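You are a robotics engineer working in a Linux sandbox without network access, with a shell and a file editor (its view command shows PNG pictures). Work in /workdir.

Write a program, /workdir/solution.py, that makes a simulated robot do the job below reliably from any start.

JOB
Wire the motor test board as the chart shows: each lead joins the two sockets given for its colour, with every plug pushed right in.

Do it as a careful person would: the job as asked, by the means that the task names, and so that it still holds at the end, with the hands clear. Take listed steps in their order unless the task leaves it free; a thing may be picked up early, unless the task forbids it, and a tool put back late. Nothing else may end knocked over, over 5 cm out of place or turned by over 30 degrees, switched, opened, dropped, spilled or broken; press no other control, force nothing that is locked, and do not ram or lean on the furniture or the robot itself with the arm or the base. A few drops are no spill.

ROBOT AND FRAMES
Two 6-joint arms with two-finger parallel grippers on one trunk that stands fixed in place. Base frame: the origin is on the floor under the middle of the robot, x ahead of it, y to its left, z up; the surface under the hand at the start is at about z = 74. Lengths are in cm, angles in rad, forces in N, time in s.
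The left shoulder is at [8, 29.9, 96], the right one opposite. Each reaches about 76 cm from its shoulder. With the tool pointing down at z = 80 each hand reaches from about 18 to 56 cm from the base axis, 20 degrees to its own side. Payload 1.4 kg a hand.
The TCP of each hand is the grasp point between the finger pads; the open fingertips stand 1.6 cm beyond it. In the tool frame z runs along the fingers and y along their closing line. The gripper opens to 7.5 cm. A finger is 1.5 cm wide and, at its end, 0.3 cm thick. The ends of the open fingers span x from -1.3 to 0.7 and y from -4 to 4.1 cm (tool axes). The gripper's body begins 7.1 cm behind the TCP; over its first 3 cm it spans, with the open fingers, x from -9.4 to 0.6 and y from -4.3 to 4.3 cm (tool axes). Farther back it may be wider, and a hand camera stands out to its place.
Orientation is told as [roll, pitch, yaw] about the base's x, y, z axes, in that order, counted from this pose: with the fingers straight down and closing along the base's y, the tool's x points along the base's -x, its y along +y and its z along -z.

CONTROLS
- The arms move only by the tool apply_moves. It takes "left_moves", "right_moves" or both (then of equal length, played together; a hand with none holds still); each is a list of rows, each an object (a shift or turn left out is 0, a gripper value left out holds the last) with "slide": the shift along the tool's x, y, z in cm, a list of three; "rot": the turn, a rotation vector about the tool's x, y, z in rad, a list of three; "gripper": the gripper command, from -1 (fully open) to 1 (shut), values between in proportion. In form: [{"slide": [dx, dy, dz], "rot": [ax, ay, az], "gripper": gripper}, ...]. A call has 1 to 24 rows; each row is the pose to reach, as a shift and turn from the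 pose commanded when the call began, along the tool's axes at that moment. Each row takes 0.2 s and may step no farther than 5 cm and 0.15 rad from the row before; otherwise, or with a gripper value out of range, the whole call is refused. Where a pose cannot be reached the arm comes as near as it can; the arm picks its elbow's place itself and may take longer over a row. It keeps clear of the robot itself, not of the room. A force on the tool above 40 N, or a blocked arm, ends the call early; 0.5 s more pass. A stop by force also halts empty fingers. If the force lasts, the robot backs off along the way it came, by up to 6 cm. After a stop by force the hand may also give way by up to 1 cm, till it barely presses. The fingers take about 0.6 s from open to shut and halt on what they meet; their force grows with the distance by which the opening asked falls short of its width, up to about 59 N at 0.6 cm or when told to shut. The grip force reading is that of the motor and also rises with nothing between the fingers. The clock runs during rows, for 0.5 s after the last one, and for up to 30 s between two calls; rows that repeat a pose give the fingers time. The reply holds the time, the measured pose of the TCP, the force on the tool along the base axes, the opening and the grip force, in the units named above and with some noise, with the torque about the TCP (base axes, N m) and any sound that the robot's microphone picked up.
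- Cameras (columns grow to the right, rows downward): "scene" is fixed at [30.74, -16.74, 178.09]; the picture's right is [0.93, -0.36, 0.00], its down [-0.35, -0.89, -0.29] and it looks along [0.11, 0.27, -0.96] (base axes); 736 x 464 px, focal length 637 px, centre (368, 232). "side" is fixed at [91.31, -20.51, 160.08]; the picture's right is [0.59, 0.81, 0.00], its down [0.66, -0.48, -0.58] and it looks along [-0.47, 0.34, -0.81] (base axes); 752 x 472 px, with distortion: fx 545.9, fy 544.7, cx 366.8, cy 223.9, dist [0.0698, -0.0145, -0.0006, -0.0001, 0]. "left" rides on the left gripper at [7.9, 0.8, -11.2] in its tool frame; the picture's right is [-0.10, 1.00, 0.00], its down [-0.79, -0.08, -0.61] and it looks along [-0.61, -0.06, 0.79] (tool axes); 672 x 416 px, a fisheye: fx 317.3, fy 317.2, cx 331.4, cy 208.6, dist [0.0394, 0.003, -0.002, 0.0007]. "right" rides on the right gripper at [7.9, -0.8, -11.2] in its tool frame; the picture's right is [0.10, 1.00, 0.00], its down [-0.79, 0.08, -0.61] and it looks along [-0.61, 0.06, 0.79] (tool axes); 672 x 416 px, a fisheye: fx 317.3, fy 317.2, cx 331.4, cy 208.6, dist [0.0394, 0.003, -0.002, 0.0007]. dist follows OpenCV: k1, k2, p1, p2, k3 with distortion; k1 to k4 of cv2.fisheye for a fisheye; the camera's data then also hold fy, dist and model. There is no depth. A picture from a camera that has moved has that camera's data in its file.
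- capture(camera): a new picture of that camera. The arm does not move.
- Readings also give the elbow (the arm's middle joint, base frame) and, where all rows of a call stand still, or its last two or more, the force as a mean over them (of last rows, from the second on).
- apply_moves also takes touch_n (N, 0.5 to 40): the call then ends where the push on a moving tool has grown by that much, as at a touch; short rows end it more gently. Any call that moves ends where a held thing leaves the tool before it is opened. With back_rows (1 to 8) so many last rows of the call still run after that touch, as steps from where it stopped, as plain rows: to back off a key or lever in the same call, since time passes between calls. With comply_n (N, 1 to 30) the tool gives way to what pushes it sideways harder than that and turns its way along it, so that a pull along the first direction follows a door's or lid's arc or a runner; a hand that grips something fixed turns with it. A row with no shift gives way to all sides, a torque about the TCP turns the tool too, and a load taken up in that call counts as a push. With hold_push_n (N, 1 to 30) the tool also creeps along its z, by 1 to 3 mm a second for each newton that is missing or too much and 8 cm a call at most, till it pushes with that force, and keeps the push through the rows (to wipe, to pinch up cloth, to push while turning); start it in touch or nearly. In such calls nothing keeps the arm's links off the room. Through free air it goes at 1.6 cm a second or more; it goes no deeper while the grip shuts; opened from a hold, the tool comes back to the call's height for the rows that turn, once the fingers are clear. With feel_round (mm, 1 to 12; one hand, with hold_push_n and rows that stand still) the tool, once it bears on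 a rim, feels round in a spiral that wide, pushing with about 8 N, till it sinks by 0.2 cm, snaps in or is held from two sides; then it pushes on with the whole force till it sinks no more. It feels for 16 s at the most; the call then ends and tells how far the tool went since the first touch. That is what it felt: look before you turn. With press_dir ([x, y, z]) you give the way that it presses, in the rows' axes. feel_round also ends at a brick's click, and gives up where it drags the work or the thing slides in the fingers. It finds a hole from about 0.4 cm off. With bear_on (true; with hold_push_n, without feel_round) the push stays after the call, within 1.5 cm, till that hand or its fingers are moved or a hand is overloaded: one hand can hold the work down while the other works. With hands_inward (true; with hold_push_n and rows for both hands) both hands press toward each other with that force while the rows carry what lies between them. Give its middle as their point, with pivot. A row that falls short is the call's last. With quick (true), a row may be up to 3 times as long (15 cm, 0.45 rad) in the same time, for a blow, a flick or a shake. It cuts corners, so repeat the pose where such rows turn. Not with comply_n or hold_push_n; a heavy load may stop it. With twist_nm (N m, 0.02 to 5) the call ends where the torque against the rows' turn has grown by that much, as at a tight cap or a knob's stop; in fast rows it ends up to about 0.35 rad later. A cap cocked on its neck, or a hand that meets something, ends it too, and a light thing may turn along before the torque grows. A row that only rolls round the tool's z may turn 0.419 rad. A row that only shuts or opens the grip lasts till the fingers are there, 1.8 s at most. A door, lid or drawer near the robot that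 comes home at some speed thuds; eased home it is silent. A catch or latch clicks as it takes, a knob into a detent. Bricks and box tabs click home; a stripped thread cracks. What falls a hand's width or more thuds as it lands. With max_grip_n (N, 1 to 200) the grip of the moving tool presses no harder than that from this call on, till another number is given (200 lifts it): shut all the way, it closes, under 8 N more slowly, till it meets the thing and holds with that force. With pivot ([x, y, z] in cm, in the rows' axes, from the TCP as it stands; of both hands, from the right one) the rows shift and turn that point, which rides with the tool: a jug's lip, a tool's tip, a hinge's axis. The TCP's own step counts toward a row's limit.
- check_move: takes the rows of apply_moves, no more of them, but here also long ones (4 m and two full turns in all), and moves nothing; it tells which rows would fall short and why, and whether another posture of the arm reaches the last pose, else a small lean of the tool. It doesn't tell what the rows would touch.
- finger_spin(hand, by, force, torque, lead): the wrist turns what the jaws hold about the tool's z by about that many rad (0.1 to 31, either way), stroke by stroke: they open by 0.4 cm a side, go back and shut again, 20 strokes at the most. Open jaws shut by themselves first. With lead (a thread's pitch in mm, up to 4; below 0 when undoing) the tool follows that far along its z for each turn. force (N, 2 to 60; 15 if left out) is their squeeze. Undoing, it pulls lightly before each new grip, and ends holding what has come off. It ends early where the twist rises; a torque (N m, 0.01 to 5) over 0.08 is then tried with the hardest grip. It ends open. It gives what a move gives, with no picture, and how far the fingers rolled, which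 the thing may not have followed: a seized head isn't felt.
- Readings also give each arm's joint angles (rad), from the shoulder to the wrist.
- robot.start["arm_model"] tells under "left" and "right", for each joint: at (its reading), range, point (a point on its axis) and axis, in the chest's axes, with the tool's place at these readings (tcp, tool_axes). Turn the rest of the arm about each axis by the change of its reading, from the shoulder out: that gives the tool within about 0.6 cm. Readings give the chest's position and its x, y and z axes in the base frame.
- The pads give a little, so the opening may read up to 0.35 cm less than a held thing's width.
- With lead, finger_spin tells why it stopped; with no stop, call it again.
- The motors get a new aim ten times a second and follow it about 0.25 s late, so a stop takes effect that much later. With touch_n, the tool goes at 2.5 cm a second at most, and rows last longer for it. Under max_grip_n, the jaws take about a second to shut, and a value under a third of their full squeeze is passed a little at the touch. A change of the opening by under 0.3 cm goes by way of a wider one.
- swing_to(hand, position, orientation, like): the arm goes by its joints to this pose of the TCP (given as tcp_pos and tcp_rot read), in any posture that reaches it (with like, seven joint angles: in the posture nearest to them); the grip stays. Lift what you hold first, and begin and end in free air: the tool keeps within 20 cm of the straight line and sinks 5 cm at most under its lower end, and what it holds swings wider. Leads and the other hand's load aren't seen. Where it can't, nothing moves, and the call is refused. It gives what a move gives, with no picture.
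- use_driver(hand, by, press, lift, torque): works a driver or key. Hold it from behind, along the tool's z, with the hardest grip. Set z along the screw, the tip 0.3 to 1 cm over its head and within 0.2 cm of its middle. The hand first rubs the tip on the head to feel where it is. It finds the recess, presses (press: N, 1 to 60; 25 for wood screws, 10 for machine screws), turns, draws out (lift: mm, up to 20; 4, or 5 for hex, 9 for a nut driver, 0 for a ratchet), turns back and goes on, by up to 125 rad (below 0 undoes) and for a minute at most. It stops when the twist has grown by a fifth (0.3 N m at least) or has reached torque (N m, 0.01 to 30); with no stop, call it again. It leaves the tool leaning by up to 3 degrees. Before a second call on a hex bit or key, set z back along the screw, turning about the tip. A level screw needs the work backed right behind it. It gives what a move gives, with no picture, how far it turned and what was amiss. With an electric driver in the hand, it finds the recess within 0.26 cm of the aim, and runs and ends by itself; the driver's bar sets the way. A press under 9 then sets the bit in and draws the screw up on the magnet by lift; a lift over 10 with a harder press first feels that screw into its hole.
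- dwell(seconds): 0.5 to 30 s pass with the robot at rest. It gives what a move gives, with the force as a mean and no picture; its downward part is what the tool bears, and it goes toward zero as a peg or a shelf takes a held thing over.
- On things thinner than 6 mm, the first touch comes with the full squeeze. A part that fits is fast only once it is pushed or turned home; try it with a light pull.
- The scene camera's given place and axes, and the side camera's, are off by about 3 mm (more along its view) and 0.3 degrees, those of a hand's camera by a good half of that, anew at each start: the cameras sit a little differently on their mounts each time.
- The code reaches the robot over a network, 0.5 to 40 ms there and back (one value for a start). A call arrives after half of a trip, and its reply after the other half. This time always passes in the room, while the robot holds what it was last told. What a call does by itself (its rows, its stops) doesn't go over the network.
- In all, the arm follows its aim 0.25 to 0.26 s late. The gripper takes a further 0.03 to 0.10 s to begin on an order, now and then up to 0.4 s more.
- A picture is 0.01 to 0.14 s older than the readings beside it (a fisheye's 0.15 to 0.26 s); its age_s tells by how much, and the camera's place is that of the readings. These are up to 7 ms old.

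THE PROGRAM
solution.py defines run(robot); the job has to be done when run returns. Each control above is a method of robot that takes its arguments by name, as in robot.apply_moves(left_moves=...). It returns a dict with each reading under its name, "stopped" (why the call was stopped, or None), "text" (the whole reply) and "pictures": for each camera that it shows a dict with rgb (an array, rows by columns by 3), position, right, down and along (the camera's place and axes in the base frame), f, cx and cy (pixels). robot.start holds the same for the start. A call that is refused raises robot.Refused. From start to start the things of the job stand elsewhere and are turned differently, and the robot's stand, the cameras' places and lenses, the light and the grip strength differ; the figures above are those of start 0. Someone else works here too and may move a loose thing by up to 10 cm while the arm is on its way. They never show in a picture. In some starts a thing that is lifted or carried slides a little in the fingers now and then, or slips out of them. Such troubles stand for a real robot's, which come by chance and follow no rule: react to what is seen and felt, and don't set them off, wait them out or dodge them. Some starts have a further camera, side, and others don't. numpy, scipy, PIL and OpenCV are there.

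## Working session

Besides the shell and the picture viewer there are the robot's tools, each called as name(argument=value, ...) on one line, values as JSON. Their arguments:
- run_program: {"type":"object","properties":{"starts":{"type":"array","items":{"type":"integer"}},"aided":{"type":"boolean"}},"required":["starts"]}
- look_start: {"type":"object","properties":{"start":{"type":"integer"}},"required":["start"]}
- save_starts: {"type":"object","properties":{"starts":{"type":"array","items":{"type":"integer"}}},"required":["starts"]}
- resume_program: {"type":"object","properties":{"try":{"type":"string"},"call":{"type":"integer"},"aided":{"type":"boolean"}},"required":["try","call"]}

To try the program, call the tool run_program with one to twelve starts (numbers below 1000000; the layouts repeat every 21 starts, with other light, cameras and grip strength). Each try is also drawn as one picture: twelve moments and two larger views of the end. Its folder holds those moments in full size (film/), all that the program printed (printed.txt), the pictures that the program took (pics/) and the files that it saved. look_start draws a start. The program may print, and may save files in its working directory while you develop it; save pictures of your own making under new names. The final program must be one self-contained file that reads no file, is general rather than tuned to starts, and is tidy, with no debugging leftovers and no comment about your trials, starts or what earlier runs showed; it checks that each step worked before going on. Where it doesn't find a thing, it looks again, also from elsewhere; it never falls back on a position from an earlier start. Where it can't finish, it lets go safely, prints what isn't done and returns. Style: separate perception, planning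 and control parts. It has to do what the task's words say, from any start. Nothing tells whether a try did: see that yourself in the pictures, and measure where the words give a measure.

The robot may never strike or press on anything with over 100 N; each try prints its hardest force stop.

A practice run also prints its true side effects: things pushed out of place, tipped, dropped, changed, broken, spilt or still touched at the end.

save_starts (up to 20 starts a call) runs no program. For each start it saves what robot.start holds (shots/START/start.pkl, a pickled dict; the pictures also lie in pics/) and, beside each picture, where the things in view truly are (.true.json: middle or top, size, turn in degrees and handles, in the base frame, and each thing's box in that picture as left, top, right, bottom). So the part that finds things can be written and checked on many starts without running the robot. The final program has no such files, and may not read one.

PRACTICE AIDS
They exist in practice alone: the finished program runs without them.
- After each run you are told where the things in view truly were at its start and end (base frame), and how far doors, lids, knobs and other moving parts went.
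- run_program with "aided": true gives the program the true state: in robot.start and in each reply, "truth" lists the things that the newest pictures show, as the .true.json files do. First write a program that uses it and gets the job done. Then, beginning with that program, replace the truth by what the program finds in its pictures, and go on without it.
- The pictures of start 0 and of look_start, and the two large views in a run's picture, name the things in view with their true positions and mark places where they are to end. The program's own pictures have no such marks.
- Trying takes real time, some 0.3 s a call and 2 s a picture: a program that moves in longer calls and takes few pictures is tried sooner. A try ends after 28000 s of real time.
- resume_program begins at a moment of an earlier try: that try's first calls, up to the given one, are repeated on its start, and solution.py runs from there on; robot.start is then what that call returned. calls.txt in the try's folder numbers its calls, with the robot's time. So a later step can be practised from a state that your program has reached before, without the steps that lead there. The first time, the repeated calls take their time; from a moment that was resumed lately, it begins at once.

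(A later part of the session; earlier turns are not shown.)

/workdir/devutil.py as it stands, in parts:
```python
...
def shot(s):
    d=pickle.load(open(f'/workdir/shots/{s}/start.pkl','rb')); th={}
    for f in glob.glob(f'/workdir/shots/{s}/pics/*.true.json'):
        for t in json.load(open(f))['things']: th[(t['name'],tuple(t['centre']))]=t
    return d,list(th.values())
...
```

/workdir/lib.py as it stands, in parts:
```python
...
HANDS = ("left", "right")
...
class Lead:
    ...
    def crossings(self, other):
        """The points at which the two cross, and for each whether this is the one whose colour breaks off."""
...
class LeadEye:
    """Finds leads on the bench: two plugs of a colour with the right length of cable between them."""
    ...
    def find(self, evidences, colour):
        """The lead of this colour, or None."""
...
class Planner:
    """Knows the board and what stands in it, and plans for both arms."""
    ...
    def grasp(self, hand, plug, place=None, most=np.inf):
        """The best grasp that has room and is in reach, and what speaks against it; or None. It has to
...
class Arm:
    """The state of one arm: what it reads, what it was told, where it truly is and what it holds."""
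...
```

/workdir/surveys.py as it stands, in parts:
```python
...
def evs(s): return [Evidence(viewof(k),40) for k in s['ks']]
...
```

```bash
cd /workdir; cat src/22_plugs.py; cat src/90_dev.py src/91_stage.py; cat nt.sh; cat lk.py; cat /tmp/c2.py
```

```text
# ----------------------------------------------------------------------------------------------
# Perception: plugs
# ----------------------------------------------------------------------------------------------

# For each coloured lead: hue, its tolerance (degrees) and the saturation at which it begins.
HUES = {"red": (4, 15, 0.2), "yellow": (54, 13, 0.3), "green": (130, 45, 0.13), "blue": (224, 17, 0.15)}
COLOURS = (*HUES, "black")
PLAN_STEP = 0.2  # cm a pixel, of the plans in which leads are sought
CABLE_DROP = 0.35  # how much lower than its plugs a lying cable is


def ramp(x, low, high):
    return np.clip((x - low) / (high - low), 0, 1)


def unlike(rgb, colour):
    """For each pixel, how plainly it isn't of a plug of this colour (0 to 1); a dark one may be of any."""
    hue, saturation, value = cv2.split(cv2.cvtColor(rgb.astype(np.float32), cv2.COLOR_RGB2HSV))
    if colour == "black":
        return np.maximum(ramp(saturation * value, 35, 60), ramp(value, 130, 180))
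    middle, width, least = HUES[colour]
    like = np.exp(-(((hue - middle + 180) % 360 - 180) / (width + 6)) ** 4) * ramp(saturation, least, least + 0.15)
    return (1 - like) * ramp(value, 45, 75)


@dataclass
class Plug:
    """A plug: the middle of its body, the way its pin points, and how well the pictures match."""
    colour: str
    centre: np.ndarray
    axis: np.ndarray
    score: float = 0.0

    @property
    def tip(self):
        return self.centre + PIN_TIP * self.axis

    @property
    def tail(self):
        return self.centre - (BODY_LENGTH / 2 + SLEEVE_LENGTH) * self.axis

    def corners(self):
        """Of a box round its body, then of one round its pin and its sleeve."""
        frame = Pose(self.centre, tool_axes(self.axis, LEFT + 0.01 * AHEAD))
        signs = np.array(list(itertools.product((1, -1), repeat=3)))
        return (frame.out(signs * (BODY_WIDTH, BODY_WIDTH, BODY_LENGTH) / 2), frame.out(signs * (0.2, 0.2, PIN_TIP)))

    def seen_from(self, frame):
        return Plug(self.colour, frame.into(self.centre), self.axis @ frame.R, self.score)

    def carried_by(self, frame):
        return Plug(self.colour, frame.out(self.centre), frame.R @ self.axis, self.score)


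class Evidence:
    """For each pixel of a view, how much it looks like each lead, like a bright pin, like a thin dark or
    bright line without colour, and like bare ground (0 to 1)."""

    def __init__(self, view, distance):
        self.view, self.maps, self._votes = view, {}, {}
        scale = view.focal[0] / distance  # pixels a cm
        rgb = view.rgb.astype(np.float32)
        hue, saturation, value = cv2.split(cv2.cvtColor(rgb, cv2.COLOR_RGB2HSV))
        chroma, coloured = saturation * value, 0
        near = np.ones((2 * int(0.35 * scale) + 1,) * 2)
        for colour, (middle, width, least) in HUES.items():
            like = np.exp(-(((hue - middle + 180) % 360 - 180) / width) ** 4) \
                * ramp(chroma / (value + 12), least, least + 0.15)
            strength = like * chroma
            self.maps[colour] = ramp(strength / (cv2.dilate(strength, near) + 6), 0.15, 0.7)
            coloured = np.maximum(coloured, like)
        level = cv2.GaussianBlur(np.log(rgb.mean(axis=2) + 8), (0, 0), 0.5)
        disc = cv2.getStructuringElement(cv2.MORPH_ELLIPSE, (2 * int(0.45 * scale) + 1,) * 2)
        plain = 1 - cv2.dilate(np.max(list(self.maps.values()), axis=0), np.ones((5, 5)))
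        self.maps["dark line"] = ramp(cv2.morphologyEx(level, cv2.MORPH_BLACKHAT, disc), 0.06, 0.3) * plain
        self.maps["bright line"] = ramp(cv2.morphologyEx(level, cv2.MORPH_TOPHAT, disc), 0.08, 0.35) * plain
        self.maps["bare"] = plain * (1 - self.maps["dark line"])
        plain = 1 - cv2.dilate(coloured, np.ones((3, 3)))
        ratio = self._against_ground(rgb, plain * ~view.hidden, scale)
        lighter, cooler = ratio.mean(axis=2), cv2.GaussianBlur(ratio[..., 2] - ratio[..., 0], (0, 0), 0.7)
        self.maps["black"] = np.maximum(ramp(-lighter, 0.08, 0.45), ramp(cooler, 0.04, 0.12)) * plain
        self.maps["pin"] = ramp(lighter, 0.05, 0.45) * plain

    @staticmethod
    def _against_ground(rgb, usable, scale):
        """The logarithm of each pixel over the ground round it."""
        size, level = rgb.shape[1::-1], np.log(rgb + 8)
        weight = usable
        for layer, tolerance in ((level.mean(axis=2) - 4.2, 0.15), (level[..., 2] - level[..., 0], 0.08)):
            coded = np.clip(128 + 80 * layer[::4, ::4], 0, 255).astype(np.uint8)
            usual = (cv2.resize(cv2.medianBlur(coded, 2 * int(scale) + 1), size) - 127.5) / 80
            weight = weight * np.exp(-((layer - usual) / tolerance) ** 2)
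        weight = (weight + 1e-3).astype(np.float32)[..., None]
        small = cv2.resize(np.dstack([level * weight, weight]), None, fx=0.25, fy=0.25, interpolation=cv2.INTER_AREA)
        ground = cv2.resize(cv2.GaussianBlur(small, (0, 0), 0.4 * scale), size)
        return level - ground[..., :3] / ground[..., 3:]

    def votes(self, colour):
        """Three layers: for (0.5) or against (-0.5) the lead, the same for a pin, and in view."""
        if colour not in self._votes:
            layers = np.dstack([self.maps[colour] - 0.5, self.maps["pin"] - 0.5, np.ones_like(self.maps["pin"])])
            self._votes[colour] = (layers * ~self.view.hidden[..., None]).astype(np.float32)
        return self._votes[colour]


def level_grid(frame, low, high):
    """The points of a plan: a rectangle of a level frame, at its height."""
    x, y = np.meshgrid(*map(np.arange, low, high, (PLAN_STEP, PLAN_STEP)), indexing="ij")
    return frame.out(np.dstack([x, y, 0 * x]))


def plan_of(evidences, name, points):
    """The views' mean votes at a grid of points; sharper views count for more."""
    total = sum(evidence.view.sample(points, evidence.votes(name))
                * (evidence.view.focal[0] / norm(points - evidence.view.pose.p)[..., None]) ** 2
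                for evidence in evidences)
    return (total[..., :2] / np.maximum(total[..., 2:], 10)).astype(np.float32)


def box_mean(plan, grid, back, front, half_width, aside=0.0):
    """For each point of a plan, the mean over a box near it, told along and across a turned grid."""
    along, across = grid
    insides = (along - back, front - along, half_width + across - aside, half_width - across + aside)
    weights = ramp(np.array(insides), -0.1, 0.1).prod(0)
    return cv2.filter2D(plan, -1, (weights / weights.sum()).astype(np.float32))


def flank_means(plan, grid, back, front, near, far):
    """The same for a box to the left and one to the right."""
    return np.array([box_mean(plan, grid, back, front, (far - near) / 2, side * (far + near) / 2) for side in (1, -1)])


def edge_weights(outline, blur, where):
    """Weights just inside (adding up to 1) and just outside (to -1) of a signed distance's zero."""
    w = -outline * np.exp(-0.5 * (outline / blur) ** 2) * where
    return np.where(w > 0, w / w[w > 0].sum(), -w / w[w < 0].sum()).astype(np.float32)


def plug_parts(along, across):
    """Weights over a plug's picture for its two sides, front, shoulders, tail and pin."""
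    end, off = BODY_LENGTH / 2, np.abs(across)
    flank, within = off - BODY_WIDTH / 2 - 0.05, np.abs(along) < end - 0.1
    return np.array([
        edge_weights(flank, 0.3, within & (across > 0.15)),
        edge_weights(flank, 0.3, within & (across < -0.15)),
        edge_weights(along - end, 0.4, off < 0.6),
        edge_weights(-along - end, 0.35, (off > 0.4) & (off < 0.65)),
        edge_weights(off - np.interp(along, (-2.6, -1.5), (0.26, 0.45)), 0.3, (along < -1.7) & (along > -3.5)),
        edge_weights(off - 0.24, 0.25, (along > end + 0.3) & (along < PIN_TIP))])


class PlugEye:
    """Finds plugs and fits their poses to several views at once."""

    ALONG, ACROSS = np.arange(-3.4, 3.3, 0.2), np.arange(-1.4, 1.41, 0.175)
    SHARES = np.array([0.22, 0.22, 0.22, 0.08, 0.13, 0.13])  # of the parts, in a plug's score

    def __init__(self):
        self.parts = plug_parts(*np.meshgrid(self.ALONG, self.ACROSS, indexing="ij")).reshape(6, -1).T
        u, v = np.meshgrid(*[np.arange(-24, 25) * PLAN_STEP] * 2, indexing="ij")
        self.yaws = np.arange(32) * np.pi / 16
        self.turned = [(u * np.cos(a) + v * np.sin(a), v * np.cos(a) - u * np.sin(a)) for a in self.yaws]
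        self.filters = [plug_parts(*grid)[:, 5:-5, 5:-5] * self.SHARES[:, None, None].astype(np.float32)
                        for grid in self.turned]

    def scores(self, evidence, colour, centres, axes):
        """For each pose and part, how well one view bears it out (1 at best) and how much of it is
        in view."""
        view = evidence.view
        sight = unit(centres - view.pose.p)
        side = cross(axes, sight)
        slant = np.minimum(np.abs((axes * sight).sum(1)) / (norm(side) + 1e-6), 1.5)
        along = self.ALONG + 0.5 * slant[:, None] * np.interp(
            self.ALONG, (-2.6, -1.5, 1.5, 3.1), (0, -1, 1, 0))
        spine = view.project(centres[:, None] + along[..., None] * axes[:, None])
        rib = (view.project(centres + 0.5 * unit(side)) - view.project(centres - 0.5 * unit(side)))
        uv = (spine[:, :, None] + self.ACROSS[:, None] * rib[:, None, None]).reshape(len(centres), -1, 2)
        votes = cv2.remap(evidence.votes(colour), uv.astype(np.float32), None, cv2.INTER_LINEAR)
        return (np.c_[votes[..., 0] @ self.parts[:, :5], votes[..., 1] @ self.parts[:, 5]],
                votes[..., 2] @ np.abs(self.parts) / 2)

    def _joint(self, evidences, colour, centres, axes):
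        """Sharper views count for more."""
        total, seen = 0, 0
        for evidence in evidences:
            weight = min(evidence.view.focal[0] / norm(centres[0] - evidence.view.pose.p), 16) ** 2
            score, part = self.scores(evidence, colour, centres, axes)
            total, seen = total + weight * score, seen + weight * part
        return total, seen

    def fit(self, evidences, colour, poses_of, spread, cost=None, rounds=9, tries=90):
        """The best plug among those that poses_of makes of small numbers, of about this spread."""
        random = np.random.default_rng(0)
        middle, scatter = np.zeros(len(spread)), np.diag(np.square(spread, dtype=float))
        scale = max(self._joint(evidences, colour, *poses_of(middle[None]))[1][0] @ self.SHARES, 30.0)
        for _ in range(rounds):
            trials = random.multivariate_normal(middle, scatter, tries)
            centres, axes = poses_of(trials)
            value = self._joint(evidences, colour, centres, axes)[0] @ self.SHARES / scale
            value = value - (cost(centres, axes) if cost else 0)
            best = trials[np.argsort(-value)[:tries // 6]]
            middle, scatter = best.mean(0), 0.3 * scatter + 0.9 * np.cov(best.T)
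        centres, axes = poses_of(middle[None])
        total, seen = self._joint(evidences, colour, centres, axes)
        parts = total[0] / np.maximum(seen[0], 30.0)
        plug = Plug(colour, centres[0], axes[0], float(parts @ self.SHARES + parts[[0, 1, 2, 4]].min()) / 2)
        plug.parts = parts  #DEV
        return plug

    def refine(self, evidences, plug, reach=0.25, rise=0.25):
        """A loose plug's pose near a guess; where the views leave it open, it lies level and low."""
        side = unit(cross(UP, plug.axis))

        def poses_of(x):
            return plug.centre + x[:, :3], unit(plug.axis + x[:, 3:4] * side + x[:, 4:] * cross(plug.axis, side))

        def cost(centres, axes):
            lift = centres[:, 2] - LYING_Z
            sunk = np.maximum(np.abs(axes[:, 2]) * BODY_LENGTH / 2 - lift, 0)
            return 0.04 * np.minimum(np.abs(lift), 1) + 0.15 * np.abs(axes[:, 2]) + 0.5 * sunk
        return self.fit(evidences, plug.colour, poses_of, [reach, reach, rise, 0.12, 0.4 * rise], cost)

    def search(self, evidences, colour, points, count):
        """The likeliest plugs at a level grid of points."""
        if colour == "black":
            return self._search_black(evidences, points, count)
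        plan, found = plan_of(evidences, colour, points), []
        responses = np.array([cv2.filter2D(plan[..., 0], -1, f[:5].sum(0)) + cv2.filter2D(plan[..., 1], -1, f[5])
                              for f in self.filters])
        for peak in self._peaks(responses, colour, points, count, 0.17):
            fits = [self.refine(evidences, Plug(colour, peak.centre, way)) for way in (peak.axis, -peak.axis)]
            found.append(max(fits, key=lambda plug: plug.score))
        found.sort(key=lambda plug: -plug.score)
        return [plug for i, plug in enumerate(found)
                if plug.score > 0.25 and all(norm(plug.centre - other.centre) > 2.0 for other in found[:i])]

    def _search_black(self, evidences, points, count):
        """A black plug may mirror the light and be no darker than the bench. It shows as the thick end of
        a dark line, with a bright pin and nothing dark ahead of it."""
        dark, line, pin = (plan_of(evidences, name, points - lower * UP)[..., 0] + 0.5
                           for name, lower in (("black", 0), ("dark line", CABLE_DROP), ("bright line", 0)))
        body, wide_line, wide_pin = np.maximum(dark, line), *(cv2.dilate(m, np.ones((3, 3))) for m in (line, pin))
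        responses = []
        for grid in self.turned:
            tail = box_mean(wide_line, grid, -4.2, -1.9, 0.1) - flank_means(line, grid, -4.2, -2.2, 0.7, 1.1).mean(0)
            halves = flank_means(body, grid, -1.4, 1.4, 0.2, 0.6)
            responses.append(0.4 * np.minimum(tail, halves.mean(0)) + 0.16 * halves.min(0)
                             + 0.24 * box_mean(wide_pin, grid, 1.8, 3.1, 0.1)
                             - 0.32 * box_mean(body, grid, 2.6, 4.6, 0.6)
                             - 0.16 * flank_means(dark, grid, -1.4, 1.4, 1.1, 1.7).min(0))
        return self._peaks(np.array(responses), "black", points, count, 0.25)

    def _peaks(self, responses, colour, points, count, least):
        """Plugs at the highest responses, which are told for each yaw and point."""
        best, found, ahead = responses.max(axis=0), [], unit(points[1, 0] - points[0, 0])
        while len(found) < count and best.max() > least:
            i, j = np.unravel_index(best.argmax(), best.shape)
            found.append(Plug(colour, points[i, j], turn(self.yaws[responses[:, i, j].argmax()] * UP) @ ahead,
                              float(best[i, j])))
            best[norm(points - points[i, j]) < 2.4] = 0
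        return found


# ---- development layer
import os, pickle, time, traceback, glob, json
np.set_printoptions(precision=2, suppress=True, linewidth=200)
class D:
    calls = 0; truth = []; t = 0; log = []; t0 = time.time(); pic = {}; robot = None
class Spy:
    def __init__(s, robot): s.r = robot; s.start = robot.start; s.Refused = robot.Refused; D.truth = robot.start.get('truth', [])
    def __getattr__(s, name):
        def f(**kw):
            r = getattr(s.r, name)(**kw); D.calls += 1; D.t = r.get('time', D.t); D.truth = r.get('truth', D.truth)
            if name == 'capture': D.pic[kw['camera']] = D.calls
            extra = [l for l in r['text'].split('\n') if l and not l.startswith(('left_', 'right_', 'time', 'chest', 'left joints a', 'right joints a', 'taken', 'heard: snap', 'stops so far'))]
            if name != 'capture' and (extra or r.get('stopped')): print('   !', D.calls, name, r.get('stopped'), extra, file=LOGF)
            D.log.append(('call', D.calls, name, kw, {k: v for k, v in r.items() if k not in ('pictures', 'text')}))
            return r
        return f
def fmt(v):
    if isinstance(v, Grasp): return str(np.degrees([v.lean, v.swing, v.heel]).round().astype(int)) + 'N' * v.narrow + 'H' * v.high + 'B' * v.backward
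    return str(np.round(v, 2)) if isinstance(v, (np.ndarray, float)) else str(v)
LOGF = open('notes.txt', 'a', buffering=1) if os.path.basename(os.getcwd())[:3].isdigit() else None
def note(kind, **kw):
    print(f'[{D.calls} t{D.t:.0f} r{time.time()-D.t0:.0f}]', kind, *[f'{k}={fmt(v)}' for k, v in kw.items()], file=LOGF)
def true_plug(colour, near):
    ts = [t for t in D.truth if t['name'] == colour + ' plug']
    return min(ts, key=lambda t: norm(np.array(t['centre']) - near)) if ts else None
def note_look(job, hand, view, fixed, doubt):
    arm = job.arms[hand]; v = fixed.pose if fixed else view
    D.log.append(('look', D.calls, hand, (v.p, v.R), fixed is not None, {h: (a.pose.p, a.pose.R, a.opening, a.held and (a.held.colour, a.held.centre, a.held.axis), a.q, a.read.p, a.read.R) for h, a in job.arms.items()}, dict(job.planner.seated), (job.planner.board.p, job.planner.board.R), D.truth))
    if fixed:
        tw = (view * arm.mount.inv()).twist_to(fixed.pose * arm.mount.inv())
        if norm(tw[:3]) > 0.4 or fixed.dev[2].sum() < 10: note('look ' + hand, doubt=doubt, n=int(fixed.dev[2].sum()), d=tw[:3], a=np.degrees(tw[3:]))
    else: note('look ' + hand + ' NOFIX')
def note_plugs(kind, plugs):
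    out = []
    for p in plugs:
        t = true_plug(p.colour, p.centre)
        if p.score > 0.25: out.append(f"{p.centre.round(1)}h{np.degrees(np.arctan2(p.axis[1], p.axis[0])):.0f} s{p.score:.2f}" + (f" e{(p.centre + .4 * p.axis - t['centre']).round(1)}" if t else ''))
    note(kind + ' ' + (plugs[0].colour if plugs else '-') + ' ' + ' | '.join(out))
def note_held(job, hand, plug, views):
    arm = job.arms[hand]; h = plug.seen_from(arm.pose); t = true_plug(plug.colour, plug.centre)
    D.log.append(('held', D.calls, hand, dict(D.pic), (h.centre, h.axis)))
    note('inhand ' + hand, s=plug.score, parts=plug.parts, dtip=h.tip - arm.held.tip, tip=h.tip, pitch=float(np.degrees(np.arctan2(h.axis[2], h.axis[0]))), tilt=float(np.degrees(np.arccos(-plug.axis[2]))), truth=t and (plug.centre + .4 * plug.axis - t['centre'], t['tilt']))
def note_tip(job, hand, index):
    arm = job.arms[hand]; s = job.planner.socket(index); col = arm.held.colour if arm.held else job.planner.seated.get(index); t = col and true_plug(col, s)
    note(f'tip {index}', est=arm.pose.out(arm.held.tip) - s if arm.held else None, truth=t and (t['centre'], t['tilt']))
def note_push(job, hand, index, upright, heard):
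    arm = job.arms[hand]; s = job.planner.socket(index); t = true_plug(arm.held.colour, s); tip = arm.held.tip; pose = arm.pose_bearing(tip)
    note('push', F=arm.force.round(1), felt=arm.felt_at(tip).round(1), tip=pose.out(tip) - s, rot=np.degrees(turn_of(pose.R @ upright.T)).round(1), heard=heard, truth=t and (t['centre'], t['tilt']))
def note_seat(job, hand, index):
    t = true_plug(job.planner.seated[index], job.planner.socket(index)); note(f'SEAT {index} {job.planner.seated[index]}', truth=t and (t['centre'], t['tilt']))
def opt(name, default=None):
    return json.load(open('/workdir/opt.json')).get(name, default)
def note_travel(job):
    f = [float(norm(a.force)) for a in job.arms.values()]
    if max(f) > 4: note('travel force', f=np.array(f))
    if opt('film') and any(a.held for a in job.arms.values()):
        cv2.imwrite(f'f{D.calls:04d}.png', job.rig.picture(opt('film')).rgb[..., ::-1])
    if D.t > opt('limit', 900): raise KeyError('dev time limit')
def checkpoint(job):
    robot = job.rig.robot; job.rig.robot = None; s = job.skills; eyes = s.board_eye, s.lead_eye; s.board_eye = s.lead_eye = None
    import cloudless
    cloudless.dump((D.calls, D.t, job), f'ck_{D.calls}.pkl')
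    job.rig.robot = robot; s.board_eye, s.lead_eye = eyes; note('checkpoint'); save_log()
def save_log(): pickle.dump(D.log, open('log.pkl', 'wb'))
_run = run
def run(robot):
    import sys; sys.path.insert(0, '/workdir'); import cloudless
    spy = Spy(robot)
    try:
        if robot.start.get('time', 1) > 0 or 'time' not in robot.start:
            D.calls, D.t, job = cloudless.load(open('/workdir/resume.txt').read().strip(), globals())
            job.rig.robot = spy; job.skills.board_eye, job.skills.lead_eye = BoardEye(), LeadEye(job.planner.board); job.wire_all()
        elif os.path.exists('/workdir/mode.txt'): exec(open('/workdir/mode.txt').read(), dict(globals(), spy=spy))
        else: _run(spy)
    except Exception: traceback.print_exc(file=sys.stdout)
    finally: note('end'); save_log()


# ---- development layer: rehearsal of a dropped plug (the own gripper is opened)
class St: drop = None; count = Counter(); plan = None
def _staged():
    if St.plan is None:
        name = os.path.basename(os.getcwd()); St.plan = opt('stage', {}).get(name.split('start')[-1].split('_')[0], [])
    return St.plan
def _hook(cls, name):
    f = getattr(cls, name)
    def g(self, hand, *a, **k):
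        key = f'{name}-{hand}'; St.count[key] += 1
        for where, nth, who, skip, part in _staged():
            if where == key and nth == St.count[key]: St.drop = [who, skip, part]
        return f(self, hand, *a, **k)
    setattr(cls, name, g)
for _n in ('pick', 'plug_in', 'hover', 'dip'): _hook(Skills, _n)
_get = Spy.__getattr__
def _getattr(s, name):
    f = _get(s, name)
    def g(**kw):
        if name != 'apply_moves' or not St.drop: return f(**kw)
        if St.drop[1] > 0: St.drop[1] -= 1; return f(**kw)
        who, _, part = St.drop; St.drop = None
        f(**{k: v[:max(1, int(len(v) * part))] for k, v in kw.items()})
        r = dict(f(**{who + '_moves': [{'gripper': 0.2}] * 3 + [{'gripper': 1}] * 3})); r['stopped'] = 'staged drop ' + who
        note('STAGED', who=who, at=np.array(r[who + '_tcp_pos']))
        return r
    return g
Spy.__getattr__ = _getattr
#!/bin/bash
# nt.sh run [pattern to drop]
grep -v "${2:- push \| tip \| found }" runs/$1*/notes.txt | cut -c1-${3:-190}
import sys; from devutil import *
L,K=looks(sys.argv[1]); ns=[int(a) for a in sys.argv[2].split(',')] if sys.argv[2]!='-' else list(K)[-6:]
ks=[K[min(K,key=lambda k:abs(k-n))] for n in ns]
mont([k['file'] for k in ks],int(sys.argv[3]),float(sys.argv[4]),labels=[f"{k['n']} {k['hand']}" for k in ks])
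import sys; sys.path.insert(0,'/workdir')
from surveys import *
rows=[]
for a in sys.argv[2:]:
    s=S[int(a)]; eye=LeadEye(s['ks'][-1]['board']); ev=evs(s); got=[]
    lib.note_plugs=lambda k,p: got.extend(p)
    G=level_grid(eye.frame,eye.LOW,eye.HIGH)-CABLE_DROP*UP
    G=cv2.resize(G,None,fx=2,fy=2,interpolation=cv2.INTER_LINEAR)
    W=[e.view.sample(G,(~e.view.hidden).astype(np.float32))/norm(G-e.view.pose.p)**8 for e in ev]
    rgb=(sum(e.view.sample(G)*w[...,None] for e,w in zip(ev,W))/(sum(W)[...,None]+1e-30)).astype(np.uint8)[...,::-1].copy()
    m=cv2.resize(plan_of(ev,'dark line',eye.grid)[...,0]+.5,None,fx=2,fy=2); m=np.dstack([(m*255).clip(0,255).astype(np.uint8)]*3).copy()
    px=lambda p:tuple(((eye.frame.into(p)[:2]-eye.LOW)/.1)[::-1].round().astype(int).tolist())
    for col in (COLOURS if sys.argv[1]=='all' else ['black']):
        got.clear(); lead=eye.find(ev,col); c=dict(red=(0,0,255),yellow=(0,255,255),green=(0,255,0),blue=(255,128,0),black=(255,0,255))[col]
        if col=='black':
            for p in got: cv2.arrowedLine(m,px(p.centre),px(p.centre+3*p.axis),(0,165,255),1)
        if lead:
            for p in lead.line[::4]: cv2.circle(m,px(p),1,c,-1)
            print(a,col,np.round(getattr(lead,'dev',0),2),[round(p.score,2) for p in got])
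    rows.append(np.hstack([rgb[::-1,::-1],m[::-1,::-1]]))
cv2.imwrite('/workdir/v/a.png',np.vstack(rows))
```

```bash
cd /workdir; ./nt.sh 031_start82 " push \| tip \| look \| close " 230 | awk -F'[][ ]' '$2>=300 && $2<=520' | head -120; ls runs/031_start82 | head -50
```

```text
[327 t464 r1042] SEAT 9 blue truth=([49.5, -19.8, 79.1], 1)
[327 t464 r1042] checkpoint
[333 t470 r1054] found red [31.9 19.3 74.9]h129 s0.84 e[ 0.1 -0.3 -0. ] | [41.   9.8 74.7]h132 s0.68 e[ 0.1 -0.5  0.1] | [32.4 30.  74.6]h2 s0.47 e[ 1.3 10.  -0.3] | [46.8  5.  75. ]h-24 s0.34 e[ 6.6 -5.8  0.4]
[333 t470 r1055] found green [ 42.5 -21.3  74.6]h-86 s0.83 e[ 0.1 -0.5  0. ] | [38.4 15.7 74.7]h94 s0.62 e[ 0.2 -0.4  0.1]
[339 t477 r1066] found red [31.9 19.3 75. ]h128 s0.84 e[ 0.2 -0.4 -0. ] | [41.1  9.8 74.6]h130 s0.71 e[ 0.2 -0.4  0. ] | [32.4 30.1 74.6]h3 s0.29 e[ 1.3 10.2 -0.3] | [44.4  5.8 74.8]h-48 s0.27 e[ 4.1 -5.1  0.2]
[339 t477 r1067] found green [ 42.5 -21.2  74.6]h-86 s0.85 e[ 0.1 -0.4  0. ] | [38.4 15.7 74.6]h95 s0.66 e[ 0.2 -0.4  0. ]
[345 t484 r1079] found red [31.9 19.3 74.9]h128 s0.83 e[ 0.2 -0.4 -0. ] | [41.   9.8 74.7]h131 s0.73 e[ 0.2 -0.5  0.1] | [44.3  6.  74.8]h-49 s0.26 e[ 4.  -4.9  0.2]
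[345 t484 r1081] found green [ 42.6 -21.2  74.6]h-86 s0.84 e[ 0.1 -0.4  0. ] | [38.4 15.7 74.6]h95 s0.65 e[ 0.2 -0.4  0. ]
[345 t484 r1081] next picks={'left': 'green', 'right': 'green'} place=None
[350 t495 r1094] grasp grasp=[30  0  0] error=[-0.02  0.1   0.18  0.01  0.   -0.01]
[351 t497 r1096] held opening=1.11 centre=[-0.23  0.2   1.32] axis=[ 0.86 -0.01  0.51]
[357 t505 r1114] grasp grasp=[30  0  0] error=[-0.01 -0.06  0.21 -0.01  0.    0.01]
[358 t506 r1116] held opening=1.1 centre=[-0.12 -0.27  1.43] axis=[0.86 0.   0.51]
[362 t512 r1133] inhand left s=0.49 parts=[0.47 0.5 ] dtip=[ 0.15 -0.09  0.14] tip=[ 2.58 -0.09  3.06] pitch=31.08 tilt=0.74 truth=(array([ 0.23, -0.37, -0.03]), 1)
[385 t541 r1182] SEAT 5 green truth=([49.5, -0.6, 79.1], 1)
[388 t550 r1195] STAGED who=right at=[ 40.71 -13.81  87.51]
[390 t552 r1197] TROUBLE what=a move ended early (staged drop right)
[390 t552 r1197] checkpoint
[398 t563 r1212] held opening=1.14 centre=[0.2  0.05 1.37] axis=[0.87 0.   0.5 ]
[415 t588 r1261] found red [36.4  9.1 74.7]h88 s0.84 e[ 0.2 -0.4  0.1] | [43.4 -1.  74.8]h106 s0.83 e[ 0.  -0.5  0.2] | [32.4 30.  74.6]h1 s0.46 e[-3.4 20.1  0. ] | [ 45.1 -10.4  74.7]h61 s0.32 e[ 2.  -9.9  0.1]
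[415 t588 r1261] found green [37.  19.3 74.9]h140 s0.87 e[ 0.2 -0.4  0.1] | [ 36.8 -10.3  74.8]h-135 s0.61 e[ 0.2 -0.4 -0. ] | [39.  -5.5 75.2]h98 s0.31 e[2.5 5.1 0.4] | [33.6  8.  74.7]h92 s0.28 e[ -2.9 -11.6  -0.1]
[415 t588 r1262] next picks={'left': 'green'} place=(array([33.29, 19.06, 74.6 ]), array([-0.16,  0.99,  0.  ]))
[420 t598 r1278] grasp grasp=[ 30 -30   0] error=[-0.17  0.06  0.1   0.01  0.01 -0.  ]
[421 t600 r1281] held opening=1.12 centre=[-0.48 -0.46  1.26] axis=[ 0.73 -0.51  0.45]
[426 t606 r1302] checkpoint
[432 t613 r1316] found red [36.3  9.  74.7]h88 s0.84 e[ 0.2 -0.5  0.1] | [43.5 -1.  74.7]h106 s0.83 e[ 0.  -0.5  0.1] | [32.4 30.  74.6]h2 s0.47 e[-3.4 20.1  0. ] | [ 45.1 -10.3  74.7]h62 s0.34 e[ 2.  -9.9  0.1]
[432 t613 r1317] found green [32.6 19.8 74.7]h120 s0.85 e[ 0.3 -0.4 -0.2] | [ 36.8 -10.2  74.8]h-132 s0.59 e[ 0.2 -0.4 -0. ] | [38.6 -5.5 75. ]h104 s0.27 e[2.2 5.  0.2] | [34.  15.1 74.7]h-93 s0.25 e[ 1.9 -5.8 -0.1]
[432 t613 r1317] next picks={'left': 'green'} place=(array([39.46, 19.85, 74.6 ]), array([0.14, 0.99, 0.  ]))
[436 t621 r1327] grasp grasp=[30  0  0] error=[-0.   -0.    0.02 -0.    0.    0.01]
[437 t622 r1329] held opening=1.58 centre=[0.12 0.07 1.3 ] axis=[ 0.87 -0.    0.5 ]
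[442 t629 r1346] checkpoint
[448 t636 r1360] found red [36.3  9.1 74.7]h89 s0.85 e[ 0.1 -0.5  0.1] | [43.4 -1.  74.7]h106 s0.83 e[ 0.  -0.5  0.1] | [32.4 30.  74.6]h2 s0.46 e[-3.4 20.1  0. ] | [ 45.  -10.4  74.7]h61 s0.34 e[ 1.9 -9.9  0.1]
[448 t636 r1361] found green [38.2 19.9 74.7]h106 s0.83 e[ 0.2 -0.3 -0.2] | [ 36.7 -10.2  74.8]h-132 s0.60 e[ 0.2 -0.4 -0. ] | [38.4 -5.2 75.2]h106 s0.30 e[1.9 5.3 0.4] | [38.8 15.5 74.6]h-93 s0.27 e[ 0.9 -5.5 -0.3]
[448 t636 r1361] next picks={'left': 'green'} place=(array([33.24, 19.76, 74.6 ]), array([-0.14,  0.99,  0.  ]))
[452 t644 r1375] grasp grasp=[30  0  0] error=[ 0.01 -0.01 -0.04  0.   -0.   -0.01]
[453 t645 r1377] held opening=1.58 centre=[ 0.11 -0.02  1.28] axis=[ 0.86 -0.01  0.5 ]
[458 t651 r1390] checkpoint
[464 t657 r1401] found red [36.3  9.1 74.7]h89 s0.84 e[ 0.1 -0.5  0.1] | [43.4 -1.  74.7]h106 s0.84 e[ 0.  -0.5  0.1] | [32.4 30.  74.6]h1 s0.47 e[-3.4 20.   0. ] | [ 45.  -10.4  74.7]h61 s0.34 e[ 1.9 -9.9  0.1]
[464 t657 r1402] found green [32.3 19.5 74.7]h119 s0.85 e[ 0.2 -0.4 -0.2] | [ 36.7 -10.2  74.8]h-132 s0.59 e[ 0.2 -0.4 -0. ] | [38.3 -5.3 75.3]h108 s0.30 e[1.9 5.2 0.5] | [33.7 14.6 74.7]h-99 s0.26 e[ 1.7 -6.1 -0.2]
[464 t657 r1402] next picks={'left': 'green'} place=(array([39.35, 19.69, 74.6 ]), array([0.14, 0.99, 0.  ]))
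[469 t666 r1411] grasp grasp=[30  0  0] error=[ 0.01 -0.03  0.05  0.    0.   -0.  ]
[470 t668 r1412] held opening=1.59 centre=[0.05 0.06 1.29] axis=[ 0.87 -0.    0.5 ]
[475 t674 r1424] checkpoint
[481 t681 r1436] found red [36.3  9.1 74.7]h90 s0.85 e[ 0.1 -0.5  0.1] | [43.4 -1.  74.8]h106 s0.83 e[ 0.  -0.5  0.2] | [32.4 30.  74.6]h2 s0.46 e[-3.4 20.   0. ] | [ 45.  -10.4  74.7]h61 s0.33 e[ 1.9 -9.9  0.1]
[481 t681 r1437] found green [39.1 19.7 74.8]h96 s0.83 e[ 0.2 -0.3 -0.1] | [ 36.7 -10.2  74.8]h-132 s0.59 e[ 0.2 -0.4 -0. ] | [38.5 -5.3 75.1]h105 s0.30 e[2.  5.2 0.3] | [38.7 14.8 74.7]h-112 s0.27 e[-0.4 -6.  -0.2]
[481 t681 r1437] next picks={'left': 'green'} place=(array([33.2, 19.6, 74.6]), array([-0.15,  0.99,  0.  ]))
[485 t690 r1445] grasp grasp=[30  0  0] error=[ 0.07  0.07  0.   -0.    0.   -0.  ]
[486 t691 r1448] held opening=1.56 centre=[ 0.13 -0.16  1.26] axis=[ 0.87 -0.    0.5 ]
[491 t697 r1461] checkpoint
[497 t703 r1473] found red [36.3  9.1 74.7]h90 s0.84 e[ 0.1 -0.5  0.1] | [43.4 -1.  74.7]h105 s0.83 e[ 0.  -0.5  0.1] | [32.4 30.  74.6]h2 s0.47 e[-3.4 20.   0. ] | [ 45.  -10.4  74.7]h60 s0.34 e[ 1.9 -9.9  0.1]
[497 t703 r1474] found green [32.3 19.5 74.7]h119 s0.85 e[ 0.2 -0.3 -0.2] | [ 36.7 -10.2  74.8]h-132 s0.59 e[ 0.1 -0.4 -0. ] | [38.2 -5.2 75.3]h109 s0.30 e[1.7 5.3 0.5] | [33.9 15.6 74.6]h-76 s0.26 e[ 2.1 -5.  -0.3]
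[497 t703 r1474] next picks={'left': 'red', 'right': 'red'} place=None
[501 t712 r1483] grasp grasp=[30  0  0] error=[ 0.04  0.01  0.14  0.    0.   -0.  ]
[502 t713 r1485] held opening=1.11 centre=[ 0.05 -0.12  1.43] axis=[ 0.87 -0.    0.5 ]
[510 t724 r1514] grasp grasp=[ 26  20 -24] error=[ 0.08  0.11  0.15  0.01 -0.01 -0.01]
[511 t725 r1517] held opening=1.1 centre=[-0.49 -0.56  1.85] axis=[0.78 0.3  0.55]
[516 t733 r1549] inhand left s=0.53 parts=[0.48 0.59] dtip=[ 0.03 -0.08 -0.03] tip=[ 2.77 -0.08  2.96] pitch=29.74 tilt=0.69 truth=(array([ 0.28, -0.42,  0.01]), 4)
calls.txt
ck_117.pkl
ck_197.pkl
ck_224.pkl
ck_23.pkl
ck_327.pkl
ck_390.pkl
ck_426.pkl
ck_442.pkl
ck_458.pkl
ck_475.pkl
ck_491.pkl
ck_6.pkl
ck_671.pkl
ck_700.pkl
ck_729.pkl
ck_760.pkl
ck_789.pkl
ck_93.pkl
film
film.png
log.pkl
notes.txt
pics
printed.txt
solution.py
```

```bash
cd /workdir; cat surveys.py devutil.py; cat plan21.py; cat src/10_geometry.py | sed -n 1,110p
```

```text
"survey sets: (run, [looks], board, truth plugs)"
from devutil import *
import lib; lib.note_plugs=lambda *a:None
def collect():
    S=[]
    for d in sorted(glob.glob('/workdir/runs/0[1-9]*')):
        run=os.path.basename(d)
        if int(run[:3])<16 or not os.path.exists(d+'/notes.txt') or not os.path.exists(d+'/log.pkl'): continue
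        try: L,K=looks(run)
        except Exception as e: continue
        ns=sorted({int(l[1:].split()[0]) for l in open(d+'/notes.txt') if '] found ' in l}); seen=[]
        for n in ns:
            ks=[K[k] for k in (n-4,n-3,n-1,n) if k in K]
            if len(ks)<4: continue
            th={}
            for k in ks:
                for t in k['truth']: th[(t['name'],tuple(np.round(np.array(t['centre'])/3)) if 'plug' in t['name'] else 0)]=t
            tp=[p for p in trueplugs(list(th.values())) if p[1][2]<76]
            key=tuple(sorted((c,*np.round(p[:2])) for c,p,a in tp))
            if seen.count(key)>=2 or not tp: continue
            seen.append(key); S.append(dict(run=run,n=n,ks=[{a:b for a,b in k.items() if a!='truth'} for k in ks],tp=tp))
    return S
def evs(s): return [Evidence(viewof(k),40) for k in s['ks']]
if __name__=='__main__':
    S=collect(); pickle.dump(S,open('/workdir/v/surveys.pkl','wb')); print(len(S),len({s['run'] for s in S}),sum(any(c=='black' for c,_,_ in s['tp']) for s in S))
else: S=pickle.load(open('/workdir/v/surveys.pkl','rb'))
import sys; sys.path.insert(0,'/workdir')
from lib import *
import pickle,time,json,glob,os
from mont import mont
np.set_printoptions(precision=3,suppress=True,linewidth=200)
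def loadpic(png):
    j=json.load(open(png[:-4]+'.json')); j['rgb']=cv2.imread(png)[...,::-1]; return j
def hide_own(view,pic,tool,opening):
    for s in (1,-1):
        f=finger_points(opening,s)
        for k in range(0,len(f)-4,4): view.hide(tool.out(f[k:k+8]))
    view.hide(tool.out(list(itertools.product((-9.4,0.7),(-5.5,5.5),(-7.1,-10)))))
def readpose(d,h): return Pose(d[h+'_tcp_pos'],Rotation.from_euler('xyz',d[h+'_tcp_rot']).as_matrix()@TOOL_DOWN)
def bgr(v): return np.ascontiguousarray(v.rgb[...,::-1])
def trueplugs(things):
    "colour, body centre, axis"
    out=[]
    for t in things:
        if t['name'].endswith(' plug'):
            c=t['name'].split()[0]; p=np.array(t['centre']); L=[u for u in things if u['name']==c+' test lead']
            a=None
            if L:
                C=np.array(L[0]['corners']); e=C[np.argmin(np.abs(norm(C-p)-2.5))]
                if abs(norm(e-p)-2.5)<.3: a=unit(p-e)
            out.append((c,p-(0.4*a if a is not None else 0),a))
    return out
def shot(s):
    d=pickle.load(open(f'/workdir/shots/{s}/start.pkl','rb')); th={}
    for f in glob.glob(f'/workdir/shots/{s}/pics/*.true.json'):
        for t in json.load(open(f))['things']: th[(t['name'],tuple(t['centre']))]=t
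    return d,list(th.values())
def fixedviews():
    for s,(bp,vs,tp) in pickle.load(open('/workdir/v/fixed.pkl','rb')).items():
        V={}
        for c,(pic,p,R,hid) in vs.items():
            v=View(pic); v.pose=Pose(p,R); v.hidden=hid; V[c]=v
        yield s,Pose(bp,np.eye(3)),V,tp
class FakeArm: pass
def looks(run):
    "each look of a run: dict with view (as fixed), hand, arms, truth"
    d=glob.glob(f'/workdir/runs/{run}*')[0]; L=pickle.load(open(d+'/log.pkl','rb'))
    files=[f for f in sorted(glob.glob(d+'/pics/*.png'),key=lambda f:int(os.path.basename(f).split('_')[0])) if not os.path.basename(f).startswith('000')]
    caps=[e[1] for e in L if e[0]=='call' and e[2]=='capture']; fn=dict(zip(caps,files[-len(caps):] if len(files)>len(caps) else files)); out={}
    for e in L:
        if e[0]=='look' and e[1] in fn:
            _,n,hand,pose,fixed,arms,seated,board,truth=e; A={}
            for h,(p,R,o,held,q,rp,rR) in arms.items():
                a=FakeArm(); a.pose=Pose(p,R); a.opening=o; a.held=held and Plug(*held); a.q=q; a.read=Pose(rp,rR); A[h]=a
            out[n]=dict(n=n,file=fn[n],hand=hand,pose=Pose(*pose),fixed=fixed,arms=A,seated=seated,board=Pose(*board),truth=truth)
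    return L,out
def viewof(k,margin=3,arms=None):
    v=View(loadpic(k['file'])).at(k['pose']); r=FakeArm(); r.arms=arms or k['arms']
    return v if margin is None else Rig.hide_hands(r,v,k['hand'],margin)
def draw_outline(plug,k=4,w=45,h=65):
    eyes,fr=plug.dev; ims=[]
    for e in eyes:
        c=e.view.project(fr.out([.5,0,0])).astype(int); im=bgr(e.view).copy(); im[e.view.hidden]=im[e.view.hidden]*.8+(40,0,0)
        im=cv2.copyMakeBorder(im,h,h,w,w,0)[max(c[1],0):c[1]+2*h,max(c[0],0):c[0]+2*w]; im=cv2.resize((255*(im/255)**.7).astype(np.uint8),None,fx=k,fy=k,interpolation=cv2.INTER_CUBIC)
        for u in e.view.project(fr.out(e.points.reshape(-1,3))): cv2.circle(im,tuple(((u-c+(w,h)+.5)*k-.5).round().astype(int).tolist()),1,(255,0,255),-1)
        ims.append(im)
    return ims
import sys; from devutil import *
import lib
Bs=pickle.load(open('/workdir/v/boards.pkl','rb'))
def setup(s):
    st,th=shot(s); arms={h:Arm(h,st) for h in HANDS}; b=np.round((Bs[s%21][:2]-(44.5,1.5))/5)*5+(44.5,1.5)
    P=Planner(arms,Pose(np.r_[b,78],np.eye(3))); tp=trueplugs(th)
    for c in COLOURS:
        pl=sorted([Plug(c,p,a) for cc,p,a in tp if cc==c and a is not None],key=lambda p:-p.centre[1]); L=[u for u in th if u['name']==c+' test lead']
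        if len(pl)!=2: print('   ??',s,c,len(pl)); continue
        C=np.array(L[0]['corners']); C=C[np.argsort(-C[:,1])]; t=np.linspace(0,1,150)
        line=pl[0].tail+(pl[1].tail-pl[0].tail)*t[:,None]; line[:,2]=74
        P.leads[c]=Lead(pl,line,np.ones(150))
    return P
if __name__=='__main__':
  for s in map(int,sys.argv[1:]):
    P=setup(s); t=time.time(); out=[]; allleads=P.leads
    for c,l in allleads.items():
        P.leads={c:l}
        for h,p in zip(HANDS,l.plugs):
            g,cost=P.grasp(h,p)
            if not g or g.awkwardness>0.5: out.append(f'{c[:3]}-{h[0]} x{p.centre[0]:.0f} y{p.centre[1]:.0f} '+(fmt(g) if g else 'NONE'))
    print(s,P.board.p[:2],out,'%.1f'%(time.time()-t))
"""Wire the motor test board as its chart shows.

Each plug is taken from the bench with the hand leaning along it, stood upright, measured in the
fingers by both hand cameras, set over its socket by eye and pushed home under force control.
Lengths are in cm, angles in rad, forces in N.
"""
import copy
import itertools
from collections import Counter
from dataclasses import dataclass

import cv2
import numpy as np
from scipy import ndimage, sparse
from scipy.optimize import least_squares
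from scipy.sparse import csgraph
from scipy.spatial.transform import Rotation

# ----------------------------------------------------------------------------------------------
# Geometry
# ----------------------------------------------------------------------------------------------

AHEAD, LEFT, UP = np.eye(3)
TOOL_DOWN = np.diag([-1.0, 1.0, -1.0])
HANDS = ("left", "right")
SIDE = {"left": 1.0, "right": -1.0}
OTHER = {"left": "right", "right": "left"}
DEG = np.pi / 180


def norm(v):
    return np.linalg.norm(v, axis=-1)


def unit(v):
    v = np.asarray(v, float)
    return v / (norm(v)[..., None] + 1e-12)


def cross(a, b):
    a, b = np.asarray(a), np.asarray(b)
    return a[..., [1, 2, 0]] * b[..., [2, 0, 1]] - a[..., [2, 0, 1]] * b[..., [1, 2, 0]]


def turn(v):
    """Rotation matrix of a rotation vector."""
    return cv2.Rodrigues(np.asarray(v, float))[0]


def turn_of(R):
    """Rotation vector of a rotation matrix."""
    return Rotation.from_matrix(R).as_rotvec()


def heading(angle):
    return np.array([np.cos(angle), np.sin(angle), 0.0])


def orthonormal(M):
    u, _, vt = np.linalg.svd(np.asarray(M, float))
    return u @ vt


def tool_axes(z, x):
    """Axes with this z, and x as near as can be to the one given."""
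    z = unit(z)
    x = unit(x - z * (x @ z))
    return np.array([x, cross(z, x), z]).T


class Pose:
    """A frame: its origin p and its axes, the columns of R."""

    def __init__(self, p, R):
        self.p, self.R = np.asarray(p, float), np.asarray(R, float)

    def __mul__(self, other):
        return Pose(self.p + self.R @ other.p, self.R @ other.R)

    def inv(self):
        return Pose(-self.R.T @ self.p, self.R.T)

    def out(self, points):
        """Points of this frame, told in the outer one."""
        return np.asarray(points, float) @ self.R.T + self.p

    def into(self, points):
        """Points of the outer frame, told in this one."""
        return (np.asarray(points, float) - self.p) @ self.R

    def shifted(self, d):
        return Pose(self.p + d, self.R)

    def moved(self, twist):
        """Shifted by twist[:3] and turned about its own origin by twist[3:] (outer axes)."""
        return Pose(self.p + twist[:3], turn(twist[3:]) @ self.R)

    def twist_to(self, other):
        return np.r_[other.p - self.p, turn_of(other.R @ self.R.T)]


def box_distance(points, low, high):
    """Signed distance of points from a box."""
    d = np.maximum(np.asarray(low) - points, points - np.asarray(high))
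    return norm(np.maximum(d, 0)) + np.minimum(d.max(axis=-1), 0)


# ----------------------------------------------------------------------------------------------
# The shapes of the things
# ----------------------------------------------------------------------------------------------
```

```bash
cd /workdir; sed -n 110,165p src/10_geometry.py; timeout 500 python3 surveys.py; python3 - <<'E'
import pickle
from surveys import *
for i,s in enumerate(S):
    if s['run'].startswith('031'): print(i,s['run'],s['n'],len(s['tp']))
E
```

```text
# ----------------------------------------------------------------------------------------------

# Board frame: origin in the middle of the row of sockets, x to the back, y to the left, z up.
MODULES = ("FUSE", "BATTERY", "SWITCH", "MOTOR", "METER")
TERMINALS = (("IN", "OUT"), ("+", "-"), ("IN", "OUT"), ("+", "-"), ("+", "-"))
MODULE_PITCH, SOCKET_GAP, PANEL_HEIGHT = 9.6, 4.2, 4.0
BENCH_Z = 74.0
SOCKET_NAMES = [f"{m} {t}" for m, pair in zip(MODULES, TERMINALS) for t in pair]
SOCKETS = np.array([[0, (2 - k) * MODULE_PITCH + s * SOCKET_GAP / 2, 0]
                    for k in range(5) for s in (1, -1)])
BOARD_SOLIDS = (
    ((-4.3, -24.7, -9), (10.3, 24.7, -2.8)),  # base plate
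    ((-3.0, -23.5, -9), (9.0, 23.5, 0.0)),  # modules
    ((3.5, -23.0, -9), (9.0, 23.0, 2.5)),  # fuse, battery holder, lever, dial
    ((3.5, -13.5, -9), (9.0, -6.0, 4.5)),  # motor
    ((17.0, -40.0, -9), (50.0, 40.0, 40.0)),  # chart
)

BODY_LENGTH, BODY_WIDTH, PIN_LENGTH, SLEEVE_LENGTH = 3.0, 1.2, 1.6, 0.8
PIN_TIP = BODY_LENGTH / 2 + PIN_LENGTH  # from the middle of a plug's body
LYING_Z = BENCH_Z + BODY_WIDTH / 2
CABLE_LENGTH = 33.0

FULL_OPENING = 7.5
CAMERA_IN_TOOL = np.array([7.9, 0.0, -11.2])
CAMERA_DIP = 52.3 * DEG  # of its view, under the level, with the tool straight down
# Cuts through a finger: tool z, least x, greatest x, thickness.
FINGER_CUTS = np.array([[1.45, -0.5, 0.7, 0.3], [0.0, -1.8, 0.7, 0.6], [-2.0, -3.5, 0.7, 1.15],
                        [-3.7, -5.0, 0.7, 1.8], [-4.9, -7.0, 0.7, 2.25], [-5.6, -9.3, 0.7, 2.55],
                        [-7.0, -9.4, 0.7, 2.55]])
HAND_BODY = np.array(list(itertools.product((-9.4, -4.4, 0.7), (-4.5, 0, 4.5), (-7.1, -10.0))))
HAND_MOTOR = np.array([(-4.4 + 3.3 * np.cos(a), 3.3 * np.sin(a), z)
                       for a in np.arange(6) * np.pi / 3 for z in (-10, -17)])
HAND_CAMERA = np.vstack([CAMERA_IN_TOOL + 2.0 * np.vstack([np.eye(3), -np.eye(3)]), (1.0, 0, -12.0)])


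def finger_points(opening, side):
    """Corners of the cuts through one finger, in the tool frame."""
    return np.array([[x, side * (opening / 2 + y), z] for z, x0, x1, thick in FINGER_CUTS
                     for x in (x0, x1) for y in (0, thick)])


def hand_pieces(opening):
    """The corners of convex pieces that make up a hand, in the tool frame."""
    fingers = [finger_points(opening, side) for side in (1, -1)]
    return [finger[i:i + 8] for finger in fingers for i in range(0, len(finger) - 4, 4)] \
        + [HAND_BODY, HAND_MOTOR, HAND_CAMERA]


def hand_points(opening):
    return np.vstack([finger_points(opening, 1), finger_points(opening, -1), HAND_BODY, HAND_MOTOR,
                      HAND_CAMERA])
237 36 125
192 031_start73 15 10
193 031_start73 45 10
194 031_start73 118 8
195 031_start73 182 8
196 031_start73 253 6
197 031_start73 280 6
198 031_start73 345 4
199 031_start73 361 4
200 031_start73 431 2
201 031_start81 12 10
202 031_start81 40 10
203 031_start81 111 8
204 031_start81 143 8
205 031_start81 212 6
206 031_start81 277 6
207 031_start81 349 4
208 031_start81 418 4
209 031_start81 491 2
210 031_start82 12 10
211 031_start82 29 10
212 031_start82 99 8
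213 031_start82 128 8
214 031_start82 203 6
215 031_start82 235 6
216 031_start82 241 6
217 031_start82 333 4
218 031_start82 339 4
219 031_start82 415 4
220 031_start82 432 4
221 031_start82 448 4
222 031_start82 464 4
223 031_start82 481 4
224 031_start82 677 1
225 031_start82 683 1
226 031_start82 706 1
227 031_start82 712 1
228 031_start82 735 1
229 031_start82 741 1
230 031_start82 766 1
231 031_start82 772 1
232 031_start82 795 1
233 031_start82 801 1
234 031_start98 12 10
235 031_start98 85 10
236 031_start98 158 8
```

```bash
cd /workdir; python3 /tmp/c2.py all 219 220; python3 - <<'E'
from surveys import *
import lib
s=S[220]; ev=evs(s); b=s['ks'][-1]['board']; eye=LeadEye(b)
st,th=shot(82) if os.path.exists('shots/82') else shot(82%21)
arms={h:Arm(h,st) for h in HANDS}; P=Planner(arms,b)
P.leads={c:eye.find(ev,c) for c in ('red','green')}
for c,l in P.leads.items():
    o=P.leads['red' if c=='green' else 'green']
    print(c,[(p.centre.round(1),p.axis.round(2)) for p in l.plugs],l.crossings(o))
    for h,p in zip(HANDS,l.plugs): print(h,P.grasp(h,p))
E
```

```text
219 red [ 2.58 32.39] [0.84, 0.83, 0.46, 0.32]
219 green [ 2.3  32.26] [0.87, 0.61, 0.31, 0.28]
220 red [ 2.56 32.55] [0.84, 0.83, 0.47, 0.34]
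220 green [ 2.26 32.61] [0.85, 0.59, 0.27, 0.25]
red [(array([36.3,  9. , 74.7]), array([ 0.04,  1.  , -0.  ])), (array([43.5, -1. , 74.7]), array([-0.27,  0.96,  0.  ]))] [(array([38.601, -8.271, 74.   ]), np.False_), (array([36.212, -2.27 , 74.   ]), np.True_)]
left (Grasp(lean=0.5235987755982988, swing=0.0, heel=0.0, narrow=False, high=False, backward=False), np.float64(0.0))
right (Grasp(lean=0.4537856055185257, swing=-0.17453292519943295, heel=-0.2792526803190927, narrow=False, high=False, backward=False), np.float64(4.474889538006341))
green [(array([32.6, 19.8, 74.7]), array([-0.5 ,  0.87, -0.01])), (array([ 36.8, -10.2,  74.8]), array([-0.67, -0.74,  0.  ]))] [(array([38.598, -8.361, 74.   ]), np.True_), (array([36.252, -2.358, 74.   ]), np.False_)]
left (Grasp(lean=0.5235987755982988, swing=0.0, heel=0.0, narrow=False, high=False, backward=False), np.float64(0.0))
right (Grasp(lean=0.4537856055185257, swing=0.17453292519943295, heel=0.13962634015954636, narrow=False, high=False, backward=False), np.float64(0.9677352590934365))
```

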